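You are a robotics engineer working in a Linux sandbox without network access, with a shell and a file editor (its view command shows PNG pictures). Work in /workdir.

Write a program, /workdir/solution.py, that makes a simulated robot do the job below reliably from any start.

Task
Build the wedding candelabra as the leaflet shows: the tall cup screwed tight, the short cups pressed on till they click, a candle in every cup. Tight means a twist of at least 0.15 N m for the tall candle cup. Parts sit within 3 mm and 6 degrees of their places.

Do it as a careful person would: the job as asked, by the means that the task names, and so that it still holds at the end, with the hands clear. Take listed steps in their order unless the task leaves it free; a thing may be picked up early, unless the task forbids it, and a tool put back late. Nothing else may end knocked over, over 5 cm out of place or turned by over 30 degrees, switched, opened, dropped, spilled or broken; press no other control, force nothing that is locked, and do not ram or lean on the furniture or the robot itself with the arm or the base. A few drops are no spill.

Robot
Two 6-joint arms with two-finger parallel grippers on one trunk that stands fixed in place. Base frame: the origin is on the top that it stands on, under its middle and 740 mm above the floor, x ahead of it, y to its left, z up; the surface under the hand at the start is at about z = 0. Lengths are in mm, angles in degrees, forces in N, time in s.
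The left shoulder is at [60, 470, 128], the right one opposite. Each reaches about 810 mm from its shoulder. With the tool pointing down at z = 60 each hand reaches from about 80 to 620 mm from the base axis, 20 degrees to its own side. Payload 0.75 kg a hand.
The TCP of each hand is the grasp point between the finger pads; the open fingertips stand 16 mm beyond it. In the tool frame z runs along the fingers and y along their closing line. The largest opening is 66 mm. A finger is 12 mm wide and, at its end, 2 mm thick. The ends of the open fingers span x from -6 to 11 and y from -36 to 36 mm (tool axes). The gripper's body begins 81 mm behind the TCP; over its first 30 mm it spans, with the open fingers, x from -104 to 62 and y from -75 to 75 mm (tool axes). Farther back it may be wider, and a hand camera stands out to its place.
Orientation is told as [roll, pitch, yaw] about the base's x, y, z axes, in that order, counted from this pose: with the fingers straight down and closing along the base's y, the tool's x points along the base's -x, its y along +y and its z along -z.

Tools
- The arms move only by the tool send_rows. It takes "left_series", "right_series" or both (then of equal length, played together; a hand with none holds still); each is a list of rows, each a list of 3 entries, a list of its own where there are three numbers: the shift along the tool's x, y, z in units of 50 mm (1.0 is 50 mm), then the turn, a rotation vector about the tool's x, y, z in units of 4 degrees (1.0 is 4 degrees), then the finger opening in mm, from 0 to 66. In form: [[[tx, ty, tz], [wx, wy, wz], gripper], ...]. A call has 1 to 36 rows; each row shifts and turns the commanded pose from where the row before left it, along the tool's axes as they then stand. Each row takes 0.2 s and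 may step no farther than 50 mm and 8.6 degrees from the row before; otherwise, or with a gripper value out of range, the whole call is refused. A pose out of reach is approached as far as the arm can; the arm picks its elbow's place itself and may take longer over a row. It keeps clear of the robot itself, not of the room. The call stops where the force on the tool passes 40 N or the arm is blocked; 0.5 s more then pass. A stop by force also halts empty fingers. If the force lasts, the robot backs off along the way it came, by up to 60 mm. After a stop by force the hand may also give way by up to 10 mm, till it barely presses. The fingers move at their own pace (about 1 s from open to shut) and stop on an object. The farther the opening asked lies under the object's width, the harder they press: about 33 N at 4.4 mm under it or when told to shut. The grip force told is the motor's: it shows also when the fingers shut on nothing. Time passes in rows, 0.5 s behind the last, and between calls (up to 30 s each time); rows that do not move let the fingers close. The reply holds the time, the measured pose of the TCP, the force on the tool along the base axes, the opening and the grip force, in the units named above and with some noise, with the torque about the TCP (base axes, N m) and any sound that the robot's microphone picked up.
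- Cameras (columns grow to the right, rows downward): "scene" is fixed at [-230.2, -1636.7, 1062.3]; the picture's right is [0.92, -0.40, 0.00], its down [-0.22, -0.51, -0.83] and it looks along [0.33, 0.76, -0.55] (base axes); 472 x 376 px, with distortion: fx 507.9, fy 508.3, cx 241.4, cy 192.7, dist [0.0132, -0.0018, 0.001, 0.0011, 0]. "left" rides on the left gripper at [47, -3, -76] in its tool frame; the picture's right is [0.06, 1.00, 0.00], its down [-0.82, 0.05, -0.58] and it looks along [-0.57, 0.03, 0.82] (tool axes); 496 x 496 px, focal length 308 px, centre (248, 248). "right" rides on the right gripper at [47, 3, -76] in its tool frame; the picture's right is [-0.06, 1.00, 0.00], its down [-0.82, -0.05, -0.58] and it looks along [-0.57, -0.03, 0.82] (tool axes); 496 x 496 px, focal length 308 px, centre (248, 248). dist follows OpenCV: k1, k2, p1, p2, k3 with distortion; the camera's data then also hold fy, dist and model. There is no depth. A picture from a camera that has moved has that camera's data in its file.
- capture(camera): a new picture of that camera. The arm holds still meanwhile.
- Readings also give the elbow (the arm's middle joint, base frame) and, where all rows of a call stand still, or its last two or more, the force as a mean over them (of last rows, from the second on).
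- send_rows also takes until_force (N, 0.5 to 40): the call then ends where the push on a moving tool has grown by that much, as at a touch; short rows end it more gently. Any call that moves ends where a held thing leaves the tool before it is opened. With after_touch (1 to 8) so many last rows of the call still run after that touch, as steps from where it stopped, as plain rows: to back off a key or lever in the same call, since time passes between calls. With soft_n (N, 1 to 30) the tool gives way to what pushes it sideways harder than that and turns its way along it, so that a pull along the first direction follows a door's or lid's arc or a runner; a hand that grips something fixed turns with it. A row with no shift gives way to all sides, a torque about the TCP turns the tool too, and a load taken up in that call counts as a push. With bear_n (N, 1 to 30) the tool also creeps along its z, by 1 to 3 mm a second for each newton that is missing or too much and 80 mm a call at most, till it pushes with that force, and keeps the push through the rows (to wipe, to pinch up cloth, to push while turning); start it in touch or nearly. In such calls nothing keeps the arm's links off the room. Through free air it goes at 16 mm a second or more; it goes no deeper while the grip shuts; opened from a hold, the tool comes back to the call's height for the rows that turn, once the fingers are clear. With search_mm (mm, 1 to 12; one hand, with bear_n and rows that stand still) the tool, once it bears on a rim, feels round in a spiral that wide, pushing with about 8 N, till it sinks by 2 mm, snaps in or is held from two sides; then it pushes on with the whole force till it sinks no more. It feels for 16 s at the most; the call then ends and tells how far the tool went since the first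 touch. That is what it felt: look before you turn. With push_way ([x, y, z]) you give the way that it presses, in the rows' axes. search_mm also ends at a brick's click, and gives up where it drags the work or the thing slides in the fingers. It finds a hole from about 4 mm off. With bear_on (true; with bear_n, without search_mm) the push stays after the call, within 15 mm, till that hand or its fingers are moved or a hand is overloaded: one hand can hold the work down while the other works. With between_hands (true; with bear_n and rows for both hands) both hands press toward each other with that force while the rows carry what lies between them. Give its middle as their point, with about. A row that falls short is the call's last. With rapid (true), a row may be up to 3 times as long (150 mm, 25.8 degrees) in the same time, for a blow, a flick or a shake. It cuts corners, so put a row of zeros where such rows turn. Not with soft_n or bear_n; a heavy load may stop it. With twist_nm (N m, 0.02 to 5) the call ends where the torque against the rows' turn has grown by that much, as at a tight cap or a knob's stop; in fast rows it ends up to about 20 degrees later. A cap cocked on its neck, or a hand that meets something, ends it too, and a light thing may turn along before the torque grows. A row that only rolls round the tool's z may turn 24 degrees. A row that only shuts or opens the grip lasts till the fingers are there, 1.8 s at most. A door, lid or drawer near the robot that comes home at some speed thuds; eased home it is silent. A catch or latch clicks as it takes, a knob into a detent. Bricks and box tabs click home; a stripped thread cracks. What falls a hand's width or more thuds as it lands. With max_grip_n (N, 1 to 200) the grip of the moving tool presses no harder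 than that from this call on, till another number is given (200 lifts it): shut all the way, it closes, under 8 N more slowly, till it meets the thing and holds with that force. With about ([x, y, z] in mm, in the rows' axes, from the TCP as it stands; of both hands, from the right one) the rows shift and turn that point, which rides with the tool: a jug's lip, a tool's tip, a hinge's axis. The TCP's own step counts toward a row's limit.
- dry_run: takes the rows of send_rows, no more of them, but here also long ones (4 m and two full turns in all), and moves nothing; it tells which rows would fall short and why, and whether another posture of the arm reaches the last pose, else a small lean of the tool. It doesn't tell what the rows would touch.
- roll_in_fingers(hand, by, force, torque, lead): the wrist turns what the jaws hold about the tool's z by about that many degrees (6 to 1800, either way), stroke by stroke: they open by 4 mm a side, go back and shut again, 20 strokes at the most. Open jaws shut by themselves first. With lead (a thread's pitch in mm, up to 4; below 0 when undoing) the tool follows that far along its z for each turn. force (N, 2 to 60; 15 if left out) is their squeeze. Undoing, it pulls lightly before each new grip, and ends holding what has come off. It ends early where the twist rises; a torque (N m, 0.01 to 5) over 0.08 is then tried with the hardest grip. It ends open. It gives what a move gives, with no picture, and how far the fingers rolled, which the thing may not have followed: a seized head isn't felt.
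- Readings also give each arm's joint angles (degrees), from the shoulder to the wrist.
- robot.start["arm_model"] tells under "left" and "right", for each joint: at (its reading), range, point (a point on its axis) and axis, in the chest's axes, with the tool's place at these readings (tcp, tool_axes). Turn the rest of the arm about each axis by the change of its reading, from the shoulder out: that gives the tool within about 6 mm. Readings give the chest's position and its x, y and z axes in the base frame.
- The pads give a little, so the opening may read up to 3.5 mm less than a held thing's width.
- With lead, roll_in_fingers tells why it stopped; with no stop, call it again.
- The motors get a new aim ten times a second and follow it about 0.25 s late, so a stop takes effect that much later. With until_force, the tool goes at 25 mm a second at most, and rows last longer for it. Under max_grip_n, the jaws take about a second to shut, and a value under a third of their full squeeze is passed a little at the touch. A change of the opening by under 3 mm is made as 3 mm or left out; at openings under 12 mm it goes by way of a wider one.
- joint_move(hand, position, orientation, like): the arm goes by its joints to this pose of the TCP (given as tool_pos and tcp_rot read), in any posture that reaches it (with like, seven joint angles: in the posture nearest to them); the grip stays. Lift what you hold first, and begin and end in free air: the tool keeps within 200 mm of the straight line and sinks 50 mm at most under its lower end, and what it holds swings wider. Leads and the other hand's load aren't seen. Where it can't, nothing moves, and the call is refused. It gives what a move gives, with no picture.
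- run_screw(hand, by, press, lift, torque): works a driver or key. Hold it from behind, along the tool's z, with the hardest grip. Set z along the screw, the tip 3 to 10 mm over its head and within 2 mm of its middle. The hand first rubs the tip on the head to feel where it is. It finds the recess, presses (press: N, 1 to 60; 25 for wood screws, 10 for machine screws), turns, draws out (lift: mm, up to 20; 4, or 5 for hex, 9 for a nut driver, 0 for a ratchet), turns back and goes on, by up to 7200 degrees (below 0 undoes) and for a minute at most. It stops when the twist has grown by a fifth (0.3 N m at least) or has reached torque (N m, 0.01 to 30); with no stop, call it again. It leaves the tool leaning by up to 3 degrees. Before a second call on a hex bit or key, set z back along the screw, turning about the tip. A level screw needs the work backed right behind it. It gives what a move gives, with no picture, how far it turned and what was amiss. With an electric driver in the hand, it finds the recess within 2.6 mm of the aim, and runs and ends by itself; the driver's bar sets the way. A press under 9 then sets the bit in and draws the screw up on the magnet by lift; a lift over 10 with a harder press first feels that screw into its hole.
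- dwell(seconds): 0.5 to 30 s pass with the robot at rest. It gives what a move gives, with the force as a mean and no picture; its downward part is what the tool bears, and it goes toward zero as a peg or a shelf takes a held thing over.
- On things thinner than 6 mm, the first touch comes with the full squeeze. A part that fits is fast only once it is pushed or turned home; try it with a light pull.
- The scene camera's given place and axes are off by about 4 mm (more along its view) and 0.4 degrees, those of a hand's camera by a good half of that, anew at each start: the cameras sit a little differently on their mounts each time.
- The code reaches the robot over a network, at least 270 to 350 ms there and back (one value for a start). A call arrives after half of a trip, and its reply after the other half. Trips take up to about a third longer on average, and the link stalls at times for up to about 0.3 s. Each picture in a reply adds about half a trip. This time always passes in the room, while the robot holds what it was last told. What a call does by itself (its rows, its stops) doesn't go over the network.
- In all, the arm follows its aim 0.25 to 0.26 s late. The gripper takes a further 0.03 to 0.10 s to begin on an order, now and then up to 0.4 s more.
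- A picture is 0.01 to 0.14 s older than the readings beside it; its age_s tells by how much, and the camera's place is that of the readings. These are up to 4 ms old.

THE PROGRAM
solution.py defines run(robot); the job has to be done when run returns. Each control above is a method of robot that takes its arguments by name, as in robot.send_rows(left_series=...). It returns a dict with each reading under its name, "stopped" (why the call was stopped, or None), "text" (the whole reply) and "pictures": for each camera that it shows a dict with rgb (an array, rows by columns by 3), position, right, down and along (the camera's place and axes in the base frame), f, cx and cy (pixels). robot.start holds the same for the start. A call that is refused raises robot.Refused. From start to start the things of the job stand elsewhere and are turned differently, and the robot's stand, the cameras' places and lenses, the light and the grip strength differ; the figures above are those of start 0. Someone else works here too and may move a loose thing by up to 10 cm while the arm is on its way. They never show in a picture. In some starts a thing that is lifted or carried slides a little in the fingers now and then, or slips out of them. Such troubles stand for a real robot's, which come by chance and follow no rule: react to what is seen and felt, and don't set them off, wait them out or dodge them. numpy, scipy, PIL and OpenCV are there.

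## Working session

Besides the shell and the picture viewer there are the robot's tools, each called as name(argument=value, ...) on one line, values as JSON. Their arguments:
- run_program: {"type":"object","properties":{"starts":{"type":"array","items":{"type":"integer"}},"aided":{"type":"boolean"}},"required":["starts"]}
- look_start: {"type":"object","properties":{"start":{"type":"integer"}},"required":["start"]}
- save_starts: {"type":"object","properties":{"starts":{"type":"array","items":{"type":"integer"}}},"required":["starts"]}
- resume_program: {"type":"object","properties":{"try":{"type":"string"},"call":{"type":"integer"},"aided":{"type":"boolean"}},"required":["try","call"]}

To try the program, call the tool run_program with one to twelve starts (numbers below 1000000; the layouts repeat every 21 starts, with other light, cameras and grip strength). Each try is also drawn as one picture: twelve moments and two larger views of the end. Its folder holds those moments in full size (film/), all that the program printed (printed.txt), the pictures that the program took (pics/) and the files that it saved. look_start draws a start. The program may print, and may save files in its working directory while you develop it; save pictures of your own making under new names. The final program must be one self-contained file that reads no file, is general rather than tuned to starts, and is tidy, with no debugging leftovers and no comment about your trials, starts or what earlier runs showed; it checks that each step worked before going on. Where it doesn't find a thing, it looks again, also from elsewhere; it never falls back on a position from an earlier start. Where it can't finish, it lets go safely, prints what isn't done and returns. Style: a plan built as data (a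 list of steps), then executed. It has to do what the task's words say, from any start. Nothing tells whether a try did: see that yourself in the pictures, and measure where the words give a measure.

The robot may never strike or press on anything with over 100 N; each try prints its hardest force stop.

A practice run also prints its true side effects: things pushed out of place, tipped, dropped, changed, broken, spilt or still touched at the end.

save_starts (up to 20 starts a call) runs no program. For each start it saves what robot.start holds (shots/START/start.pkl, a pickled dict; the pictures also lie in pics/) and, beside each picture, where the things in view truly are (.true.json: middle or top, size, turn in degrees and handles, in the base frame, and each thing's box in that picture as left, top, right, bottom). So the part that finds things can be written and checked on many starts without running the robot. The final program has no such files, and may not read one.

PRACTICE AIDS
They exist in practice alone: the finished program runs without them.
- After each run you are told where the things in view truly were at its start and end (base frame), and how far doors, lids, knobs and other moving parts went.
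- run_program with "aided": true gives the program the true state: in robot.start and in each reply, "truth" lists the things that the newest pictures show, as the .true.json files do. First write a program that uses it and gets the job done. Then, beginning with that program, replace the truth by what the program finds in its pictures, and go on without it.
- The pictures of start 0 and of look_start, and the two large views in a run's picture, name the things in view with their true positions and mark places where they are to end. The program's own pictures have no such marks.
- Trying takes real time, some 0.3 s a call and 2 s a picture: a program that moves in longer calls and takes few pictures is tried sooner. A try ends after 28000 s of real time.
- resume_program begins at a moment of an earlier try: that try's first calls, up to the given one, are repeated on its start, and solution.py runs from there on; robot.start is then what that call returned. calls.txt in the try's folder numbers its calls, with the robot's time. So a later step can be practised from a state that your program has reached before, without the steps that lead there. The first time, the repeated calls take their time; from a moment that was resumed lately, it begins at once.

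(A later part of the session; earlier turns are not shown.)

View /workdir/view/a.png

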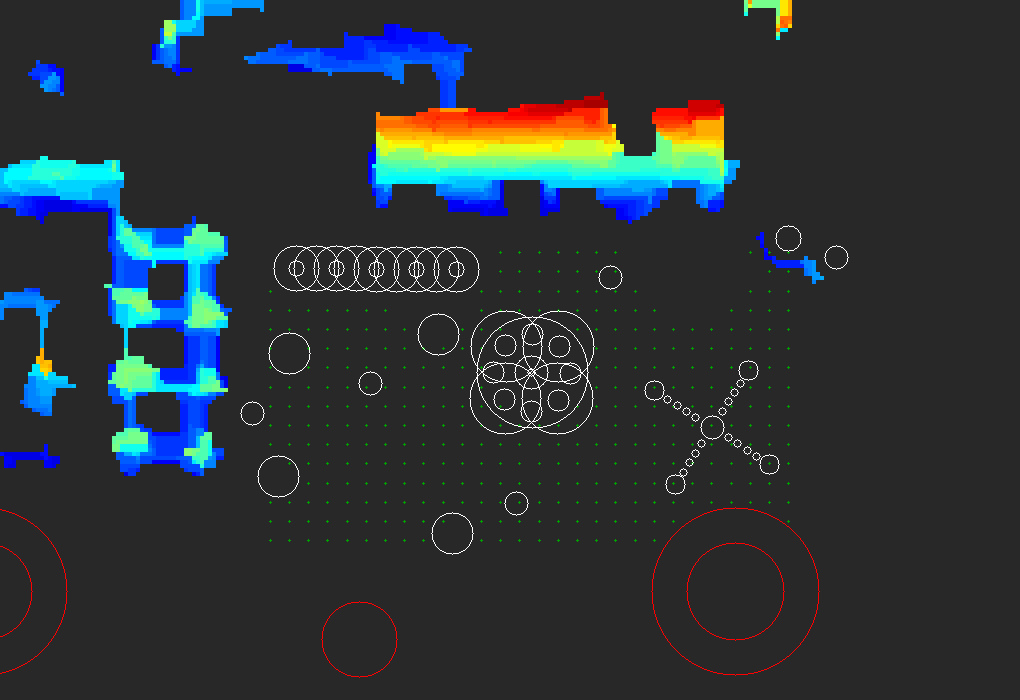

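```bash
cd /workdir && ls && wc -l src/*.py && cat build.py
```

```text
build.py
dev
mont.py
pics
runs
shots
solution.py
src
start0
view
  143 src/10_geometry.py
  177 src/20_shapes.py
  254 src/30_vision.py
  190 src/40_arm.py
  103 src/50_calibration.py
  281 src/60_bench.py
  106 src/70_grips.py
  267 src/80_skills.py
  176 src/90_plan.py
 1697 total
import glob,sys,base64,zlib
s='\n\n'.join(open(f).read().rstrip()+'\n' for f in sorted(glob.glob('/workdir/src/*.py')))
for t in sys.argv[1:]:
    if t.endswith('.pkl'): s+='\nSTATE=%r\n'%base64.b64encode(zlib.compress(open(t,'rb').read())).decode()
    else: s+='\n\n'+open(f'/workdir/dev/{t}.py').read()
open('/workdir/solution.py','w').write(s);compile(s,'solution.py','exec');print(s.count('\n'),'lines')
```

```bash
cd /workdir && cat src/60_bench.py
```

```text
# ---------------------------------------------------------------- what stands on the table

PARTS = {RING: 1, CROSSPIECE: 1, COLUMN: 1, TALL_CUP: 1, SHORT_CUP: 4, DISH: 4, CANDLE: 5}
BRASS = (SHORT_CUP, TALL_CUP, COLUMN)
ROBOT_BULK = [(*at[:2], radius, top) for at in SHOULDER.values() for radius, top in ((105, 22), (62, 160))]
ROBOT_BULK.append((0, 0, 48, 600))
# azimuth and radius about the shoulder, and tilt: from there the cameras see the whole work place
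STATIONS = {"right": [(-75, 250, -20), (-25, 250, -20), (25, 250, -20), (70, 250, -20), (75, 400, -5), (50, 420, -5),
                      (25, 420, -5), (0, 400, -5), (-30, 400, -5)],
            "left": [(-30, 300, -10), (-55, 300, -15), (-78, 300, -10), (-75, 440, -5), (-55, 440, -5), (-35, 440, -5)]}
PARKED = {"right": (-20, 300, 280, 0, 0, 0), "left": (10, 300, 280, 0, 0, 0)}
# yaw, tilt, distance and roll of views round a point
NEAR_ORBIT = [(0, 0, 290, 0), (45, 0, 300, 0), (80, 10, 290, 0), (40, 30, 350, 0), (0, 35, 390, 0), (-40, 30, 350, 0),
              (-80, 10, 290, 0), (-45, -10, 290, 0), (0, -20, 280, 0), (0, 5, 320, 20), (0, 5, 320, -20)]
OVERVIEW = [(20, 20, 300, 0), (-20, 20, 300, 0), (0, 35, 320, 0)]
FAR_ORBIT = [(0, 35, 430, 0), (20, 40, 470, 0), (-20, 40, 470, 0), (0, 48, 580, 0), (15, 45, 560, 0), (-15, 45, 560, 0)]


def hand_balls(gap):
    """Balls (x, y, z, radius) in the tool frame that together fill the hand; the fingers' ends come first."""
    balls = []
    for z in (15, 8, 0, -10, -20, -32, -45, -58):
        radius = min(1 + (16 - z) / 4, 11)
        for x in np.linspace(-2 - 0.37 * (16 - z) + radius, 9 + 0.18 * (16 - z) - radius, 3):
            balls += [(x, sign * (gap / 2 + radius), z, radius) for sign in (-1, 1)]
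    balls += [(x, y, -96, 15) for x in (-22, 0, 22) for y in range(-60, 61, 20)]
    balls += [(x, y, -96, 15) for x in (-45, -67, -89) for y in (-20, 0, 20)]
    balls += [(52, y, -84, 22) for y in (-10, 10)]
    return np.array(balls + [(0, 0, z, 42) for z in (-130, -165, -200)])


def looking_at(side, point, yaw, tilt, distance, roll):
    azimuth = polar(side, shift(*point))[0]
    return (shift(*point) @ tool_axes(azimuth + yaw, tilt) @ turn("x", roll)
            @ shift(0.23 * distance - 47, 0, 76 - 0.973 * distance))


class Clutter:
    """Whatever else stands about, as the distance to it from any point."""
    CELL, LOW, SIZE = 5.0, np.array([-250.0, -900.0, 0.0]), (210, 320, 80)

    def __init__(self, points, things):
        for x, y, radius, top in np.vstack([thing.bulk for thing in things] + [ROBOT_BULK]):
            points = points[(norm(points[:, :2] - (x, y)) > radius + 14) | (points[:, 2] > top + 30)]
        cells = np.int32((points - self.LOW) / self.CELL)
        cells = cells[((cells >= (0, 0, 4)) & (cells < self.SIZE)).all(1)]
        filled = np.zeros(self.SIZE, bool)
        filled[tuple(cells.T)] = True
        labels, _ = ndimage.label(ndimage.binary_dilation(filled), np.ones((3, 3, 3)))
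        filled &= (np.bincount(labels[filled], minlength=1) >= 12)[labels]
        self.points = self.LOW + (np.argwhere(filled) + 0.5) * self.CELL
        levels = np.arange(self.SIZE[2])
        filled = levels < ndimage.grey_closing((filled * (levels + 1)).max(2), 7)[..., None]
        filled[0, 0, 0] = True
        self.distances = np.float32(ndimage.distance_transform_edt(~filled) - 0.5) * self.CELL

    def distance(self, points):
        cells = np.int32((points - self.LOW) / self.CELL).clip(0, np.array(self.SIZE) - 1)
        return self.distances[tuple(np.moveaxis(cells, -1, 0))]


class Bench:
    """The arms, the things that they know of, and the ways between them."""

    def __init__(self, robot):
        self.arms = {side: Arm(robot, side) for side in SHOULDER}
        self.things, self.lost, self.mounted = [], [], {}
        self.plinth = self.clutter = self.spots = None

    @property
    def holder(self):
        return next((arm for arm in self.arms.values() if arm.held), None)

    def built(self, shape):
        return next((thing for thing in self.things if thing.placed and thing.shape is shape), None)

    def missing(self, shape):
        return PARTS[shape] - sum(thing.shape is shape for thing in self.things)

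    def seat(self, step):
        """Where a step's part belongs; once the crosspiece is on, that is reckoned from it."""
        cross = self.built(CROSSPIECE)
        return (squared(cross.pose, self.plinth.pose) if cross else self.plinth.pose) @ step.seat

    def lose(self, thing):
        self.things.remove(thing)
        self.lost.append(thing)
        self.mounted = {step: other for step, other in self.mounted.items() if other is not thing}

    def loose(self, shape):
        return [thing for thing in self.things if thing.shape is shape and not thing.placed]

    def standing(self, *left_out):
        held = [arm.held for arm in self.arms.values()]
        return [thing for thing in self.things if thing not in held and thing not in left_out]

    # ---- room

    def room(self, arm, poses, gap, things, carried=None, bulk=()):
        """For each tool pose, how far the hand, the forearm and what is carried stay from everything."""
        balls = hand_balls(gap)
        if carried:
            points = apply(carried.pose, carried.shape.underside)
            balls = np.vstack([balls, np.c_[points, np.zeros(len(points))]])
        centres = np.einsum("nij,mj->nmi", poses[:, :3, :3], balls[:, :3]) + poses[:, None, :3, 3]
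        waist, shoulder = np.degrees(inverse(arm.side, poses).T[:2])
        elbow = (turn("z", waist) @ turn("y", shoulder))[:, :3, :3] @ (ELBOW_OFFSET, 0, UPPER_ARM) + SHOULDER[arm.side]
        wrist = poses[:, :3, 3] - HAND * poses[:, :3, 2]
        forearm = wrist[:, None] + (elbow - wrist)[:, None] * np.array([0.15, 0.3, 0.45, 0.6])[:, None]
        centres, radii = np.hstack([centres, forearm]), np.r_[balls[:, 3], [32] * 4]
        x, y, z = np.moveaxis(centres, -1, 0)
        room = z + 16 * (np.arange(len(radii)) < 24)
        if self.clutter:
            room = np.minimum(room, self.clutter.distance(centres))
        for u, v, radius, top in np.vstack([thing.bulk for thing in things] + [ROBOT_BULK] + list(bulk)):
            room = np.minimum(room, np.hypot(np.maximum(np.hypot(x - u, y - v) - radius, 0), np.maximum(z - top, 0)))
        return (room - radii).min(1)

    def free_spots(self, shape, wanted, bulk=(), most=10):
        """Bare places on the table for a part, the roomiest ones near the wanted point first."""
        taken = np.vstack([thing.bulk for thing in self.standing()] + [ROBOT_BULK] + list(bulk))
        room = np.minimum((norm(self.spots[:, None] - taken[:, :2]) - taken[:, 2]).min(1),
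                          self.clutter.distance(np.c_[self.spots, np.full(len(self.spots), 10.0)]))
        room -= max(np.hypot(x, y) + radius for x, y, radius, _ in shape.bulk)
        merit = np.where(room > 5, np.minimum(room, 60) - 0.15 * norm(self.spots - wanted), -np.inf)
        for _ in range(most):
            if merit.max() > -np.inf:
                spot = self.spots[merit.argmax()]
                merit[norm(self.spots - spot) < 30] = -np.inf
                yield shift(*spot)

    def route(self, arm, start, goal, gap, things, carried=None):
        """Corners (polar values) of a way with room to spare: up, in, round the shoulder, out and down."""
        def raised(values, height):
            tries = values + np.outer(np.arange(0, max(height - values[2], 0) + 1, 5), [0, 0, 1, 0, 0, 0])
            return tries[max(np.argmin(np.r_[arm.reaches(from_polar(arm.side, tries)), False]) - 1, 0)]

        start, end = polar(arm.side, start), polar(arm.side, goal)
        best_room, best = 4.0, None
        ways = sorted(product([0] + list(range(100, 401, 40)), (900, 480, 400, 320)),
                      key=lambda way: max(way[0], start[2], end[2]) + max(max(start[1], end[1]) - way[1], 0))
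        for height, radius in ways:
            first, last = raised(start, height), raised(end, height)
            corners = [first] + [np.r_[c[0], np.clip(c[1], 170, radius), max(c[2], height), c[3:]]
                                 for c in (first, last) if height or radius < 900] + [last]
            poses = np.vstack([sweep(arm.side, a, b, 14) for a, b in zip(corners, corners[1:])])
            if arm.reaches(poses[:-1]).all():
                room = self.room(arm, poses, gap, things, carried).min()
                if room > best_room:
                    best_room, best = room, [start] + corners + [end]
                if room > 22:
                    break
        return best

    def travel(self, arm, goal):
        for other in self.arms.values():
            if other is not arm:
                self.park(other)
        self.go(arm, goal)

    def park(self, arm):
        parked = from_polar(arm.side, PARKED[arm.side])
        if norm(arm.goal[:3, 3] - parked[:3, 3]) > 150:
            self.go(arm, parked)

    def go(self, arm, goal):
        corners = self.route(arm, arm.goal, goal, max(arm.gap, arm.opening), self.standing(), arm.held)
        if corners is None:
            raise Trouble(f"the {arm.side} arm finds no clear way")
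        legs = [sweep(arm.side, a, b, 26 if arm.held else 33, eased=True) for a, b in zip(corners, corners[1:])
                if norm(b - a) > 0.01]
        arm.lag = arm.lag / 2
        arm.follow(np.vstack(legs + [goal[None]]))

    def views_from(self, arm, poses):
        views = []
        for pose in poses:
            if arm.reaches(pose) and self.room(arm, pose[None], OPEN, self.standing())[0] > 30:
                self.travel(arm, pose)
                views.append(arm.look())
        return views

    # ---- finding things

    def pairs(self, arm, turned=0.0):
        """Two views side by side from each of the arm's stations."""
        stations = [from_polar(arm.side, (azimuth + turned, radius, 265, 0, tilt, 0))
                    for azimuth, radius, tilt in STATIONS[arm.side]]
        pairs = [self.views_from(arm, [station @ shift(y=-20), station @ shift(y=20)]) for station in stations]
        return [pair for pair in pairs if len(pair) == 2]

    def orbit(self, arm, point, views, lowest=200):
        poses = [looking_at(arm.side, point, *view) for view in views]
        return self.views_from(arm, [pose for pose in poses if pose[2, 3] > lowest])

    def survey(self):
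        """Calibrates the arms, and finds the plinth, the parts and what else is in the way."""
        right, left = self.arms["right"], self.arms["left"]
        pairs = self.pairs(right)
        found = [spot for view, _ in pairs for spot in Mosaic([view], TABLE_LOW, TABLE_HIGH).spot(SLAB, 1, least=0.45)]
        if not found:
            raise Trouble("the plinth is not to be seen")
        plinth = Thing(SLAB, squared(max(found, key=lambda spot: spot[1])[0], np.eye(4)), placed=True)
        views = self.orbit(right, np.r_[plinth.xy, PLINTH_TOP], NEAR_ORBIT)
        left_pairs = self.pairs(left)
        views += self.orbit(left, np.r_[plinth.xy, PLINTH_TOP], FAR_ORBIT)
        dishes = Mosaic([view for view, _ in left_pairs], (60, -100), (400, 260)).spot(DISH, 3, least=0.6)
        for pose, _ in sorted(dishes, key=lambda spot: norm(spot[0][:2, 3] - (200, 200)))[:1]:
            views += self.orbit(left, pose[:3, 3] + (0, 0, 35), NEAR_ORBIT, lowest=225)
        pairs += left_pairs
        views += [view for pair in pairs for view in pair]
        calibrate(views, plinth)
        for arm in self.arms.values():
            arm.goal = arm.true_pose(arm.aim)
        self.plinth, self.things = plinth, [plinth]
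        mosaic = Mosaic(views, TABLE_LOW, TABLE_HIGH)
        self.add_parts(mosaic)
        candles = np.array([candle.xy for candle in self.loose(CANDLE)])
        if len(candles) > 1:
            x, y = np.linalg.svd(candles - candles.mean(0))[2][0]
            self.things.append(Thing(RACK, shift(*candles.mean(0)) @ turn("z", np.degrees(np.arctan2(y, x)))))
        self.clutter = Clutter(np.vstack([stereo_points(*pair) for pair in pairs]), self.things)
        wood = ndimage.uniform_filter(mosaic.layer("wood", 0.0), 25)
        spots = mosaic.grid[::8, ::8][wood[::8, ::8] > 0.6]
        self.spots = spots[(abs(spots - (300, plinth.xy[1] / 2 - 100)) < (190, 330)).all(1)]
        self.search()

    def resight_stand(self):
        """Measures anew how the plinth stands, with all that is on it."""
        def move_to(pose):
            motion = pose @ inv(self.plinth.pose)
            for thing in self.things:
                if thing.placed:
                    thing.pose = motion @ thing.pose

        def refit(thing):
            return fit(thing.shape, thing.pose, views, (3, 3, 0, 0, 0, 3), self.standing(thing))

        known, marker = self.plinth.pose, self.built(RING) or self.plinth
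        views = self.orbit(self.arms["right"], np.r_[self.plinth.xy, 80], OVERVIEW)
        found = [refit(self.plinth)]
        for pose, _ in Mosaic(views, marker.xy - 220, marker.xy + 220).spot(marker.shape, 1, marker.pose[2, 3]):
            move_to(squared(pose, known))
            found.append(refit(self.plinth))
        pose, quality = max(found, key=lambda result: result[1])
        move_to(pose if quality > 0.35 else known)
        cross = self.built(CROSSPIECE)
        if cross:
            pose, quality = refit(cross)
            cross.pose = pose if quality > 0.45 else cross.pose

    def search(self):
        """Looks for missing parts: round the places where they were last seen, then all over the table."""
        known = list(self.things)
        while self.lost:
            last = self.lost.pop().xy
            views = self.orbit(self.arms["left" if last[1] > 60 else "right"], np.r_[last, 10], NEAR_ORBIT[:9:2])
            self.add_parts(Mosaic(views, last - 170, last + 170))
        if any(map(self.missing, PARTS)):
            pairs = [pair for arm in self.arms.values() for pair in self.pairs(arm, turned=-10)]
            self.add_parts(Mosaic([view for pair in pairs for view in pair], TABLE_LOW, TABLE_HIGH))
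        self.clutter = Clutter(self.clutter.points, [thing for thing in self.things if thing not in known])

    def add_parts(self, mosaic):
        """Adds the parts that the views show standing and that are not yet known."""
        def is_new(pose):
            return all(norm(pose[:2, 3] - thing.xy) > 15 for thing in self.standing())

        for shape in filter(self.missing, PARTS):
            found = []
            for base in (RACK_FLOOR, 0) if shape is CANDLE else (0,):
                for guess, _ in mosaic.spot(shape, 20, base, 0.15 if shape is CANDLE else 0.5):
                    if is_new(guess):
                        views = nearest_views(mosaic.views, shape, guess)
                        fits = {kind: fit(kind, guess, views, (4, 4, 0, 0, 0, 3 * bool(shape.period)))
                                for kind in (BRASS if shape in BRASS else [shape])}
                        if max(fits, key=lambda kind: fits[kind][1]) is shape and fits[shape][1] > 0.5:
                            found.append(fits[shape])
            for pose, _ in sorted(found, key=lambda result: -result[1]):
                if self.missing(shape) and is_new(pose):
                    self.things.append(Thing(shape, pose))
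```

```bash
cd /workdir && cat src/40_arm.py
```

```text
# ---------------------------------------------------------------- the arms

OPEN = 66.0
ROW_GRAIN = np.array([0.1, 0.1, 0.1, 0.01, 0.01, 0.01])     # the robot rounds each row to this
WAIST, LIFT, WRIST, ROLL = 0, 1, 4, 5
# how far each joint stays behind its command: under the arm's weight, and for friction
SAG, FRICTION = np.radians([0, -1.82, -0.69, 0, -4.0, 0]), np.radians([0.22, 0.78, 0.48, 0.21, 0.26, 0.23])


def weight_on(joints, push=0.0):
    """The torque (kg m) that the arm's weight puts on each joint, while the tool pushes down on something."""
    _, shoulder, elbow, _, wrist, _ = np.moveaxis(joints, -1, 0)
    borne = push / 9810
    hand = (0.09 - borne * HAND) * np.sin(shoulder + elbow + wrist)
    forearm = (0.42 - borne * FOREARM) * np.sin(shoulder + elbow) + hand
    upper_arm = (0.13 - borne * ELBOW_OFFSET) * np.cos(shoulder) + (0.66 - borne * UPPER_ARM) * np.sin(shoulder) + forearm
    return np.stack([0 * hand, upper_arm, forearm, 0 * hand, hand, 0 * hand], -1)


class Arm:
    """One arm. All poses given to it and taken from it are true ones, corrected by its calibration."""

    # joint offsets, shift and lean of the foot, shift and turn of the camera, give of shoulder, elbow and wrist
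    ERROR_SPREAD = np.array([2.0] * 6 + [4, 4, 4, 0.3, 0.3] + [2, 2, 3, 0.25, 0.25, 0.25] + [0.5, 0.5, 1.0])

    def __init__(self, robot, side):
        self.robot, self.side, self.reply = robot, side, robot.start
        self.errors = np.zeros(len(self.ERROR_SPREAD))
        self.opening, self.held, self.clicked, self.failed = OPEN, None, False, []
        self.camera_bias = shift(*((self.reading @ mount_of(side))[:3, 3] - robot.start["pictures"][side]["position"]))
        self.anchor()

    # ---- where it is

    @property
    def reading(self):
        roll, pitch, yaw = self.reply[self.side + "_tcp_rot"]
        axes = turn("z", yaw) @ turn("y", pitch) @ turn("x", roll) @ tool_axes(0)
        return shift(*self.reply[self.side + "_tool_pos"]) @ axes

    @property
    def gap(self):
        return self.reply[self.side + "_finger_gap"]

    @property
    def joints(self):
        return inverse(self.side, self.reading)

    @property
    def pose(self):
        return self.true_pose(self.joints)

    @property
    def mount(self):
        return shift(*self.errors[11:14]) @ mount_of(self.side) @ twist(np.r_[MIDDLE, self.errors[14:17]])

    @property
    def support(self):
        """The upward force on the tool, from the shoulder's torque; it includes that joint's friction."""
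        lever = (self.reading[:3, 3] - SHOULDER[self.side]) / 1000
        torque = np.cross(lever, self.reply[self.side + "_contact_force"]) + self.reply[self.side + "_moment"]
        return (torque[0] * lever[1] - torque[1] * lever[0]) / (lever[:2] @ lever[:2])

    @property
    def twisting(self):
        """The torque with which the tool turns clockwise, seen from above; it includes the last joint's friction."""
        return self.reply[self.side + "_moment"][2]

    def deflection(self, joints):
        """How far the joints truly are from their readings, in radians."""
        return np.radians(self.errors[:6] + weight_on(joints) * np.insert(self.errors[17:], [0, 2, 3], 0))

    def foot(self):
        shoulder = shift(*SHOULDER[self.side])
        return shoulder @ twist(np.r_[self.errors[6:11], 0]) @ inv(shoulder)

    def true_pose(self, joints):
        return self.foot() @ forward(self.side, joints + self.deflection(joints))

    def joints_for(self, pose):
        """The joint readings at which the tool truly has this pose."""
        true = inverse(self.side, inv(self.foot()) @ pose)
        return true - self.deflection(true - self.deflection(true))

    def reaches(self, poses):
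        joints = self.joints_for(poses)
        return ((joints > JOINT_MIN) & (joints < JOINT_MAX)).all(-1)

    def clears_foot(self, poses):
        """Whether the hand stays off the arm's own foot; upright and unturned it can come nearest."""
        tilt, spin = np.degrees(np.arccos(-poses[..., 2, 2].clip(-1, 1))), np.degrees(self.joints_for(poses)[..., 5])
        nearest = np.minimum(145 + abs(spin) + 4 * tilt, 188 + tilt)
        return (poses[..., 2, 3] > 110) | (norm(poses[..., :2, 3] - SHOULDER[self.side][:2]) > nearest)

    def miss(self, point=MIDDLE):
        """How far a point that rides with the tool is from where the goal would have it."""
        return apply(self.pose, point) - apply(self.goal, point)

    def grips(self, shape):
        return -6 < self.gap - shape.width < 3.5

    def look(self):
        return View(self, self.robot.capture(camera=self.side)["pictures"][self.side])

    # ---- moving it

    def call(self, control, **arguments):
        try:
            self.reply = getattr(self.robot, control)(**arguments)
        except self.robot.Refused as refusal:
            self.command = self.reading
            raise Trouble(f"the robot refuses: {refusal}") from refusal
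        self.clicked |= any(sound in self.reply["text"] for sound in ("snap", "click"))
        return self.reply["text"]

    def anchor(self):
        """Makes the commanded pose known again, and such that the arm stays where it is."""
        self.goal, self.aim, self.heading, self.lag = self.pose, self.joints, np.zeros(6), np.zeros(6)
        self.command = forward(self.side, self.aim + SAG * weight_on(self.aim))
        angles = Rotation.from_matrix((self.command @ tool_axes(0))[:3, :3]).as_euler("xyz", degrees=True)
        self.call("joint_move", hand=self.side, position=self.command[:3, 3].tolist(), orientation=angles.tolist(),
                  like=self.reply[self.side + "_joint angles"])

    def send(self, commands, **options):
        """Plays commanded poses, in as many rows as they need."""
        rows = []
        for command in commands:
            step = untwist(inv(self.command) @ command)
            for left in range(int(max(norm(step[:3]) / 48, norm(step[3:]) / 8.4)) + 1, 0, -1):
                rows.append(np.round(untwist(inv(self.command) @ command) / left / ROW_GRAIN) * ROW_GRAIN)
                self.command = self.command @ twist(rows[-1])
        rows = [[(row[:3] / 50).tolist(), (row[3:] / 4).tolist(), self.opening] for row in rows]
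        for first in range(0, len(rows), 36):
            text = self.call("send_rows", **{self.side + "_series": rows[first:first + 36]}, **options)
            short = self.reply["stopped"] or ("out of reach" if "out of reach" in text else None)
            if short:
                self.anchor()
                if "twist_nm" in options and "torque grew" in short:
                    return
                raise Trouble(f"the {self.side} arm stopped short: {short}")

    def drive(self, aims, push=0.0, **options):
        """Takes the joints through the aims, leading each by its sag and, the way it turns, by its friction."""
        commands = []
        for aim in aims:
            turning = abs(aim - self.aim) > 0.0008
            self.heading = np.where(turning, np.sign(aim - self.aim), self.heading)
            self.aim = np.where(turning, aim, self.aim)
            commands.append(aim + SAG * weight_on(aim, push) + FRICTION * self.heading + self.lag)
        self.send(forward(self.side, np.array(commands)), **options)

    def follow(self, poses):
        self.goal = poses[-1]
        self.drive(self.joints_for(np.array(poses)))

    def learn(self, gain=0.5, joints=(1, 2, 4)):
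        """Adds a share of the joints' present miss to their lead."""
        self.lag = (self.lag + gain * (self.aim - self.joints) * np.isin(range(6), joints)).clip(-0.03, 0.03)

    def slope(self, joint, point):
        """How a point that rides with the tool moves for a radian of one joint."""
        return (apply(self.true_pose(self.joints + 1e-4 * np.eye(6)[joint]), point) - apply(self.pose, point)) / 1e-4

    def turn_only(self, turns):
        """Turns some joints, {joint: radians}, from where they are, and leaves the others stuck."""
        self.aim, self.heading = self.joints, np.zeros(6)
        self.drive([self.aim + [turns.get(joint, 0.0) for joint in range(6)]])

    def roll_to(self, degrees, **options):
        """Turns the last joint alone."""
        aims = np.tile(self.aim, (int(abs(degrees - np.degrees(self.aim[ROLL])) / 8.2) + 1, 1))
        aims[:, ROLL] = np.linspace(self.aim[ROLL], np.radians(degrees), len(aims) + 1)[1:]
        self.goal = self.true_pose(aims[-1])
        self.drive(aims, **options)

    def align(self, point, target, tolerance, tries=8):
        """Brings a point that rides with the tool over a target, by the waist and the wrist alone."""
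        for _ in range(tries):
            slopes = np.array([self.slope(joint, point)[:2] for joint in (WAIST, WRIST)])
            turns = np.linalg.solve(slopes.T, target - apply(self.pose, point)[:2])
            turns = {joint: np.clip(angle, -0.03, 0.03) for joint, angle, slope in zip((WAIST, WRIST), turns, slopes)
                     if abs(angle) * norm(slope) > tolerance}
            if not turns:
                return
            self.turn_only(turns)
            self.learn(0.5, list(turns))

    def set_fingers(self, opening, force=None):
        self.opening = float(np.clip(opening, 0, OPEN))
        self.send([self.command], **({"max_grip_n": force} if force else {}))
```

```bash
cd /workdir && cat src/70_grips.py src/80_skills.py
```

```text
# ---------------------------------------------------------------- choosing grips

PAD = 3.5       # the middle of the finger pads lies this far along the tool's x
SQUEEZE = {RING: 25, COLUMN: 40, CROSSPIECE: 40, TALL_CUP: 40, DISH: 20, SHORT_CUP: 40, CANDLE: 20}
# the tilts at which a part can be held, the best one first
TILTS = {RING: (15, 0, 30), COLUMN: (15, 0, 30, 45), CROSSPIECE: (10, 0, 20), TALL_CUP: (0, 15, 30, 45),
         DISH: (15, 0, 30, 42), SHORT_CUP: (10, 0, 20, 30, 45), CANDLE: (35, 15, 25, 45, 52, 60)}


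@dataclass
class Move:
    """How one arm takes a thing and sets it down."""
    thing: Thing
    arm: Arm
    grip: np.ndarray        # the tool's pose in the thing's frame
    spin: np.ndarray        # the turn about its own axis after which the grip applies to it as it lies
    place: np.ndarray
    cost: float


def opening_for(shape):
    return shape.width + 12


def release_for(shape):
    return shape.width + (5 if shape is RING else 9)


def grips_on(shape, tilts):
    """Tool poses in the part's frame, each with a cost."""
    if shape is RING:
        holds = [turn("z", rose) @ shift(ROSES[0, 0]) @ turn("z", yaw) for rose in (0, 45) for yaw in (90, 270)]
    else:
        holds = [turn("z", 45 * (shape is CROSSPIECE))]
    pad = 0 if shape is TALL_CUP else PAD
    return [(hold @ shift(z=shape.grip_height) @ tool_axes(0, tilt) @ shift(-pad), ((tilt - tilts[0]) / 22) ** 2)
            for hold in holds for tilt in tilts]


def spins_of(shape):
    return turn("z", np.arange(0, 360, shape.period or 10.0))


def hardship(bench, arm, poses, lift, gap, things, bulk=()):
    """What it costs to work in each of these tool poses and to rise from it; endless where that can't be done."""
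    costs = np.full(len(poses), np.inf)
    possible = arm.reaches(poses) & arm.reaches(shift(z=lift) @ poses) & arm.clears_foot(poses)
    if possible.any():
        poses = poses[possible]
        room = bench.room(arm, poses, gap, things, bulk=bulk)
        _, _, elbow, roll, wrist, spin = np.degrees(arm.joints_for(shift(z=lift) @ poses)).T
        strain = ((roll / 50) ** 2 + (spin / 70) ** 2 + (np.maximum(52 - elbow, 0) / 10) ** 2
                  + (np.maximum(28 - wrist, 0) / 10) ** 2)
        for failed in arm.failed:
            strain += 6 * (norm((poses - failed)[:, :3] @ (50, 50, 50, 1)) < 25)
        costs[possible] = np.where((room > 1.5) & (abs(spin) < 115), strain + (np.maximum(15 - room, 0) / 5) ** 2, np.inf)
    return costs


def lift_for(shape):
    return 50 if shape is CANDLE else 40


def plan_move(bench, thing, place, entry, sides, tilts=None, bulk=()):
    """The best way for one arm to bring the thing to a place, into which it sinks by entry; None if there is none.

    The thing must also be free to be taken from among the further bulk given.
    """
    shape, others, spins, moves = thing.shape, bench.standing(thing), spins_of(thing.shape), []
    for side, (grip, cost) in product(sides, grips_on(shape, tilts or TILTS[shape])):
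        arm = bench.arms[side]
        taking = hardship(bench, arm, thing.pose @ spins @ grip, lift_for(shape), opening_for(shape), others, bulk)
        if taking.min() < np.inf:
            setting = hardship(bench, arm, place @ spins @ grip, entry + 25, release_for(shape), others, bulk)
            moves += [Move(thing, arm, grip, spins[i], place @ spins[j], cost + taking[i] + setting[j] + (side == "left"))
                      for i in np.argsort(taking)[:2] for j in np.argsort(setting)[:2]]
    for move in sorted(moves, key=lambda move: move.cost)[:8]:
        start = shift(z=lift_for(shape)) @ thing.pose @ move.spin @ move.grip
        goal = shift(z=entry + 20) @ move.place @ move.grip
        if move.cost < np.inf and bench.route(move.arm, start, goal, shape.width, others, Thing(shape, inv(move.grip))):
            return move
    return None


def plan_relay(bench, thing, place, entry, tilts=None, bulk=()):
    """The best way to bring the thing to a free spot, from which the right arm can take it on to its place."""
    far_left = thing.xy[1] > bench.plinth.xy[1] + 90
    source, best = thing.pose, None
    for spot in bench.free_spots(thing.shape, (210, -30) if far_left else (270, bench.plinth.xy[1] - 200), bulk):
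        first = plan_move(bench, thing, spot, 0, SHOULDER)
        if first:
            thing.pose = spot
            second = plan_move(bench, thing, place, entry, ["right"], tilts, bulk)
            thing.pose = source
            if second and (best is None or first.cost + second.cost < best.cost):
                best = first
                best.cost += second.cost
    return best


def easiest_turn(bench, arm, place, entry):
    """The place, turned about its axis to suit the way the arm holds the part; None if no turn will do."""
    shape = arm.held.shape
    places = place @ spins_of(shape)
    costs = hardship(bench, arm, places @ inv(arm.held.pose), entry + 15, release_for(shape), bench.standing())
    return places[costs.argmin()] if costs.min() < np.inf else None
# ---------------------------------------------------------------- handling

# how a part may shift and turn in the fingers, in the tool's axes: as it is gripped, and when it slides
GRIPPED, SLID = (1.5, 0.6, 1.5, 0.3, 0.6, 0.5), (4, 0.8, 6, 1.5, 8, 1.5)
FEELS = np.vstack([MIDDLE, circle(0.9, 0, 5), circle(1.8, 0, 8)])
SHAKES = np.vstack([MIDDLE, circle(1.8, 0, 4), circle(2.8, 0, 4, 45)])
TIGHT, STROKE = 0.22, 135


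def lower(arm, goal, stride=6.0):
    """Brings the tool straight down through free air, in steps that correct its drift."""
    height, free = arm.goal[2, 3] - goal[2, 3], None
    for step, height in enumerate(np.linspace(height, 0, int(max(height, 0) / stride) + 2)[1:]):
        if step:
            arm.learn()
        arm.follow([shift(z=height) @ goal])
        free = arm.support if free is None else min(free, arm.support) if step > 1 else arm.support
        if arm.support > free + 9:
            raise Trouble("the hand meets something on its way down")


def rise(arm, height, stride=5.0):
    poses = shift(z=np.linspace(0, height, int(height / stride) + 2)[1:]) @ arm.goal
    arm.follow([pose for pose in poses if arm.reaches(pose)] or [arm.goal])


def close_on(bench, arm, thing, grip):
    """Comes down over a part, looks at it once more and shuts the fingers on it; grip is in the part's frame."""
    shape = thing.shape
    above = shift(z=shape.height - shape.grip_height + 35)
    bench.travel(arm, above @ thing.pose @ grip)
    arm.set_fingers(opening_for(shape))
    pose, quality = fit(shape, thing.pose, [arm.look()], (4, 4, 0, 0, 0, 2 * bool(shape.period)), bench.standing(thing))
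    if quality < 0.33:
        bench.lose(thing)
        raise Trouble(f"the {shape.name} is not where it was")
    thing.pose, grasp = pose, pose @ grip
    arm.failed.append(grasp)
    arm.follow([shift(z=-8) @ above @ grasp])
    arm.align(MIDDLE, grasp[:2, 3], 1.2)
    lower(arm, grasp, stride=8)
    for _ in range(3):
        if arm.miss()[2] > 1.5:
            arm.learn(1.0)
            arm.follow([grasp])
    arm.align(MIDDLE, grasp[:2, 3], 0.9)
    arm.set_fingers(0, SQUEEZE[shape])
    if not arm.grips(shape):
        arm.set_fingers(opening_for(shape))
        bench.lose(thing)
        raise Trouble(f"the fingers do not shut on the {shape.name}")
    arm.failed.pop()


def take(bench, move):
    arm, thing = move.arm, move.thing
    close_on(bench, arm, thing, move.spin @ move.grip)
    pose = inv(arm.pose) @ thing.pose @ move.spin
    thing.pose = shift(y=-apply(pose, move.grip[:3, 3])[1]) @ pose
    arm.held = thing
    rise(arm, lift_for(thing.shape), stride=4)


def sight_held(arm):
    """Looks how the part lies in the fingers; returns the view, without the part."""
    view, thing = arm.look(), arm.held
    (pose, quality), (other, rival) = (fit(thing.shape, view.tool @ thing.pose, [view], spread, pivot=inv(thing.pose))
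                                       for spread in (GRIPPED, SLID))
    if max(quality, rival) < 0.3 or not arm.grips(thing.shape):
        raise Trouble(f"the {thing.shape.name} is not seen in the fingers")
    pose = other if rival > quality + 0.1 else pose
    thing.pose = inv(view.tool) @ pose
    view.cover(thing.shape, pose)
    return view


def vantages(bench, arm, view, above, guide):
    """Two tool poses near the one above the seat, from which the camera sees the guide past the part in the hand."""
    ahead = turn("z", yaw_of(above) + 180)
    offsets = np.array(list(product((-40, -20, 0, 20, 40), (-100, -70, -45, -25, 0, 25, 45, 70, 100), (0, 25))), float)
    poses = shift(*apply(ahead, offsets).T) @ above
    points = apply(guide.pose, guide.shape.edges(apply(inv(guide.pose), (above @ arm.mount)[:3, 3]))[0])
    points = np.vstack([points + step for step in circle(5, 0, 4)])
    shown = np.array([view.shows(view.pixels(apply(inv(pose @ arm.mount), points))).mean() for pose in poses])
    free = arm.reaches(poses) & (bench.room(arm, poses, arm.gap, bench.standing(), arm.held) > 12)
    merit = np.where(free, shown - norm(offsets) / 250, -np.inf)
    first = merit.argmax()
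    second = np.where(norm(offsets[:, :2] - offsets[first, :2]) > 40, merit, -np.inf).argmax()
    return [poses[i] for i in (second, first) if free[i] and shown[i] > 0.3]


def sight_seat(bench, arm, step):
    """Brings the part over its place and measures that place, by the parts that guide it there."""
    def guide_at(shape, z):
        return Thing(shape, shift(*seat[:2, 3], z + seat[2, 3] - step.seat[2, 3]) @ turn("z", yaw_of(seat)))

    seat, views = bench.seat(step), []
    view = sight_held(arm)
    place = easiest_turn(bench, arm, seat, step.entry)
    if place is None:
        raise Trouble(f"the {step.shape.name} cannot be put in as it is held")
    above = shift(z=step.entry + 24) @ place @ inv(arm.held.pose)
    for pose in vantages(bench, arm, view, above, guide_at(*step.guides[0])) + [above]:
        bench.travel(arm, pose)
        views.append(sight_held(arm))
    spin, found = inv(seat) @ place, []
    for shape, z in step.guides:
        guide, spread = guide_at(shape, z), 1.0 if found else 3.5
        pose, quality = fit(shape, guide.pose, views, (spread, spread, 0.6, 0, 0, 0), found)
        if quality < 0.35:
            raise Trouble(f"the {shape.name} is not seen where the {step.shape.name} belongs")
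        seat = pose @ inv(guide.pose) @ seat
        found.append(Thing(shape, pose))
    return seat @ spin


def height_over(arm, place):
    return (arm.pose @ arm.held.pose)[2, 3] - place[2, 3]


def dip(arm, place, height, free, push):
    """Lowers the part by the shoulder alone, which keeps it from drifting; says whether it got down to the height."""
    step = -2.0 / arm.slope(LIFT, arm.held.pose[:3, 3])[2]
    arm.turn_only({LIFT: step})
    for _ in range(12):
        if height_over(arm, place) < height or arm.support > free + push:
            break
        arm.drive([arm.aim + step * np.eye(6)[LIFT]])
    return height_over(arm, place) < height


def sink(arm, place, free, push, floor=-7.0):
    """Lowers the part till it bears with the push, or to the floor; returns how far above its place it is then."""
    goal = place @ inv(arm.held.pose)
    aim = height_over(arm, place)
    while aim > floor - 12 and height_over(arm, place) > floor:
        aim -= 4.0 if aim > floor + 16 else 2.0
        arm.follow([shift(z=aim) @ goal])
        if arm.support > free + push:
            break
    return height_over(arm, place)


def insert(arm, place, gates, rest):
    """Threads the part over or into its counterpart, which narrows at each of the gates' heights.

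    It is to come to rest no higher than given.
    """
    name, bottom, goal = arm.held.shape.name, arm.held.pose[:3, 3], place @ inv(arm.held.pose)
    lower(arm, shift(z=gates[0] + 4) @ goal, stride=5)
    free = arm.support
    for gate, following in zip(gates, gates[1:] + (None,)):
        for offset in FEELS:
            arm.align(bottom, (place[:3, 3] + offset)[:2], 0.5)
            if dip(arm, place, max(gate - 3, rest), free, 5):
                break
            arm.follow([shift(z=gate + height) @ goal for height in (3, 6, 8)])
            arm.follow([shift(*offset) @ shift(z=gate + 3) @ goal])
        else:
            raise Trouble(f"the {name} does not go in")
        floor = following + 4 if following else -7
        height = sink(arm, place, free, 6, floor)
        for offset in SHAKES:
            if height < max(floor, rest):
                break
            arm.follow([shift(z=height + 6) @ goal])
            arm.align(bottom, (place[:3, 3] + offset)[:2], 0.6, tries=3)
            height = sink(arm, shift(*offset) @ place, free, 6, floor)
        if height > max(floor, rest):
            raise Trouble(f"the {name} sticks {height:.0f} mm above its place")
    if height < floor:
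        raise Trouble(f"the {name} meets nothing in its place")


def press_home(bench, cup):
    """Pushes the cup straight down with the shut fingers in its mouth, harder and harder, till it clicks."""
    arm, tips = bench.arms["right"], np.array([PAD - 1.5, 0, 6])
    mouth = shift(*apply(cup.pose, (0, 0, cup.shape.height)))
    goals = mouth @ tool_axes(polar(arm.side, mouth)[0], np.arange(4, 20, 2)) @ shift(*-tips)
    goal = goals[arm.reaches(shift(z=32) @ goals).argmax()]
    if any(other.clicked for other in bench.arms.values()):
        return
    arm.set_fingers(0)
    bench.travel(arm, shift(z=28) @ goal)
    lower(arm, shift(z=9) @ goal)
    free = arm.support
    arm.align(tips, cup.xy, 0.6)
    for depth in range(-5, 30, 3):
        arm.follow([shift(z=-depth) @ goal])
        if arm.support > free + 6:
            break
    for _ in range(3):
        arm.aim = arm.joints
        arm.heading = np.sign(SAG * (weight_on(arm.aim, 1.0) - weight_on(arm.aim)))
        for push in range(6, 60, 3):
            if arm.clicked or arm.support > free + 30:
                break
            arm.drive([arm.aim], push)
        arm.turn_only({})
    arm.goal = arm.pose
    rise(arm, 45)
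    if not arm.clicked:
        raise Trouble(f"the {cup.shape.name} does not click")


def screw_tight(bench, cup):
    """Turns the cup down its thread, stroke by stroke, till it bears the twist that counts as tight."""
    arm, frictions = bench.arms["right"], [0.06]
    cup.pose = shift(*cup.pose[:3, 3]) @ turn("z", polar(arm.side, cup.pose)[0])
    close_on(bench, arm, cup, shift(z=cup.shape.grip_height - 5) @ tool_axes(0))
    arm.turn_only({})
    for _ in range(14):
        arm.roll_to(STROKE, twist_nm=TIGHT)
        if np.degrees(arm.aim[ROLL]) > STROKE - 1:
            frictions.append(arm.twisting)
        elif bears_twist(arm, np.median(frictions) + TIGHT):
            cup.pose[2, 3] = POST_TOP
            return step_back(arm, cup.shape)
        arm.set_fingers(release_for(cup.shape))
        arm.roll_to(-STROKE)
        arm.set_fingers(0)
        if not arm.grips(cup.shape):
            break
    step_back(arm, cup.shape)
    raise Trouble(f"the {cup.shape.name} does not get tight")


def bears_twist(arm, torque):
    """Turns on in small steps; says whether the twist rises to the torque."""
    for _ in range(16):
        arm.roll_to(np.degrees(arm.aim[ROLL]) + 0.5)
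        if arm.twisting > torque:
            return True
    return False


def step_back(arm, shape):
    arm.turn_only({})
    arm.set_fingers(release_for(shape))
    arm.goal = arm.pose
    rise(arm, shape.height - shape.grip_height + 35)


def let_go(arm, pose):
    thing, arm.held = arm.held, None
    thing.pose = pose
    step_back(arm, thing.shape)


def set_down(bench, arm, place):
    shape = arm.held.shape
    bench.travel(arm, shift(z=35) @ place @ inv(arm.held.pose))
    with suppress(Trouble):
        sight_held(arm)
    lower(arm, shift(z=8) @ place @ inv(arm.held.pose))
    if sink(arm, place, arm.support, 3) > 3:
        raise Trouble(f"the {shape.name} does not come down on the table")
    let_go(arm, place)


def put_aside(bench, arm):
    """Sets what the arm holds down on a free spot nearby."""
    for spot in bench.free_spots(arm.held.shape, arm.pose[:2, 3], most=30):
        place = easiest_turn(bench, arm, spot, 25)
        if place is not None:
            return set_down(bench, arm, place)
    raise Trouble(f"there is no free spot for the {arm.held.shape.name}")
```

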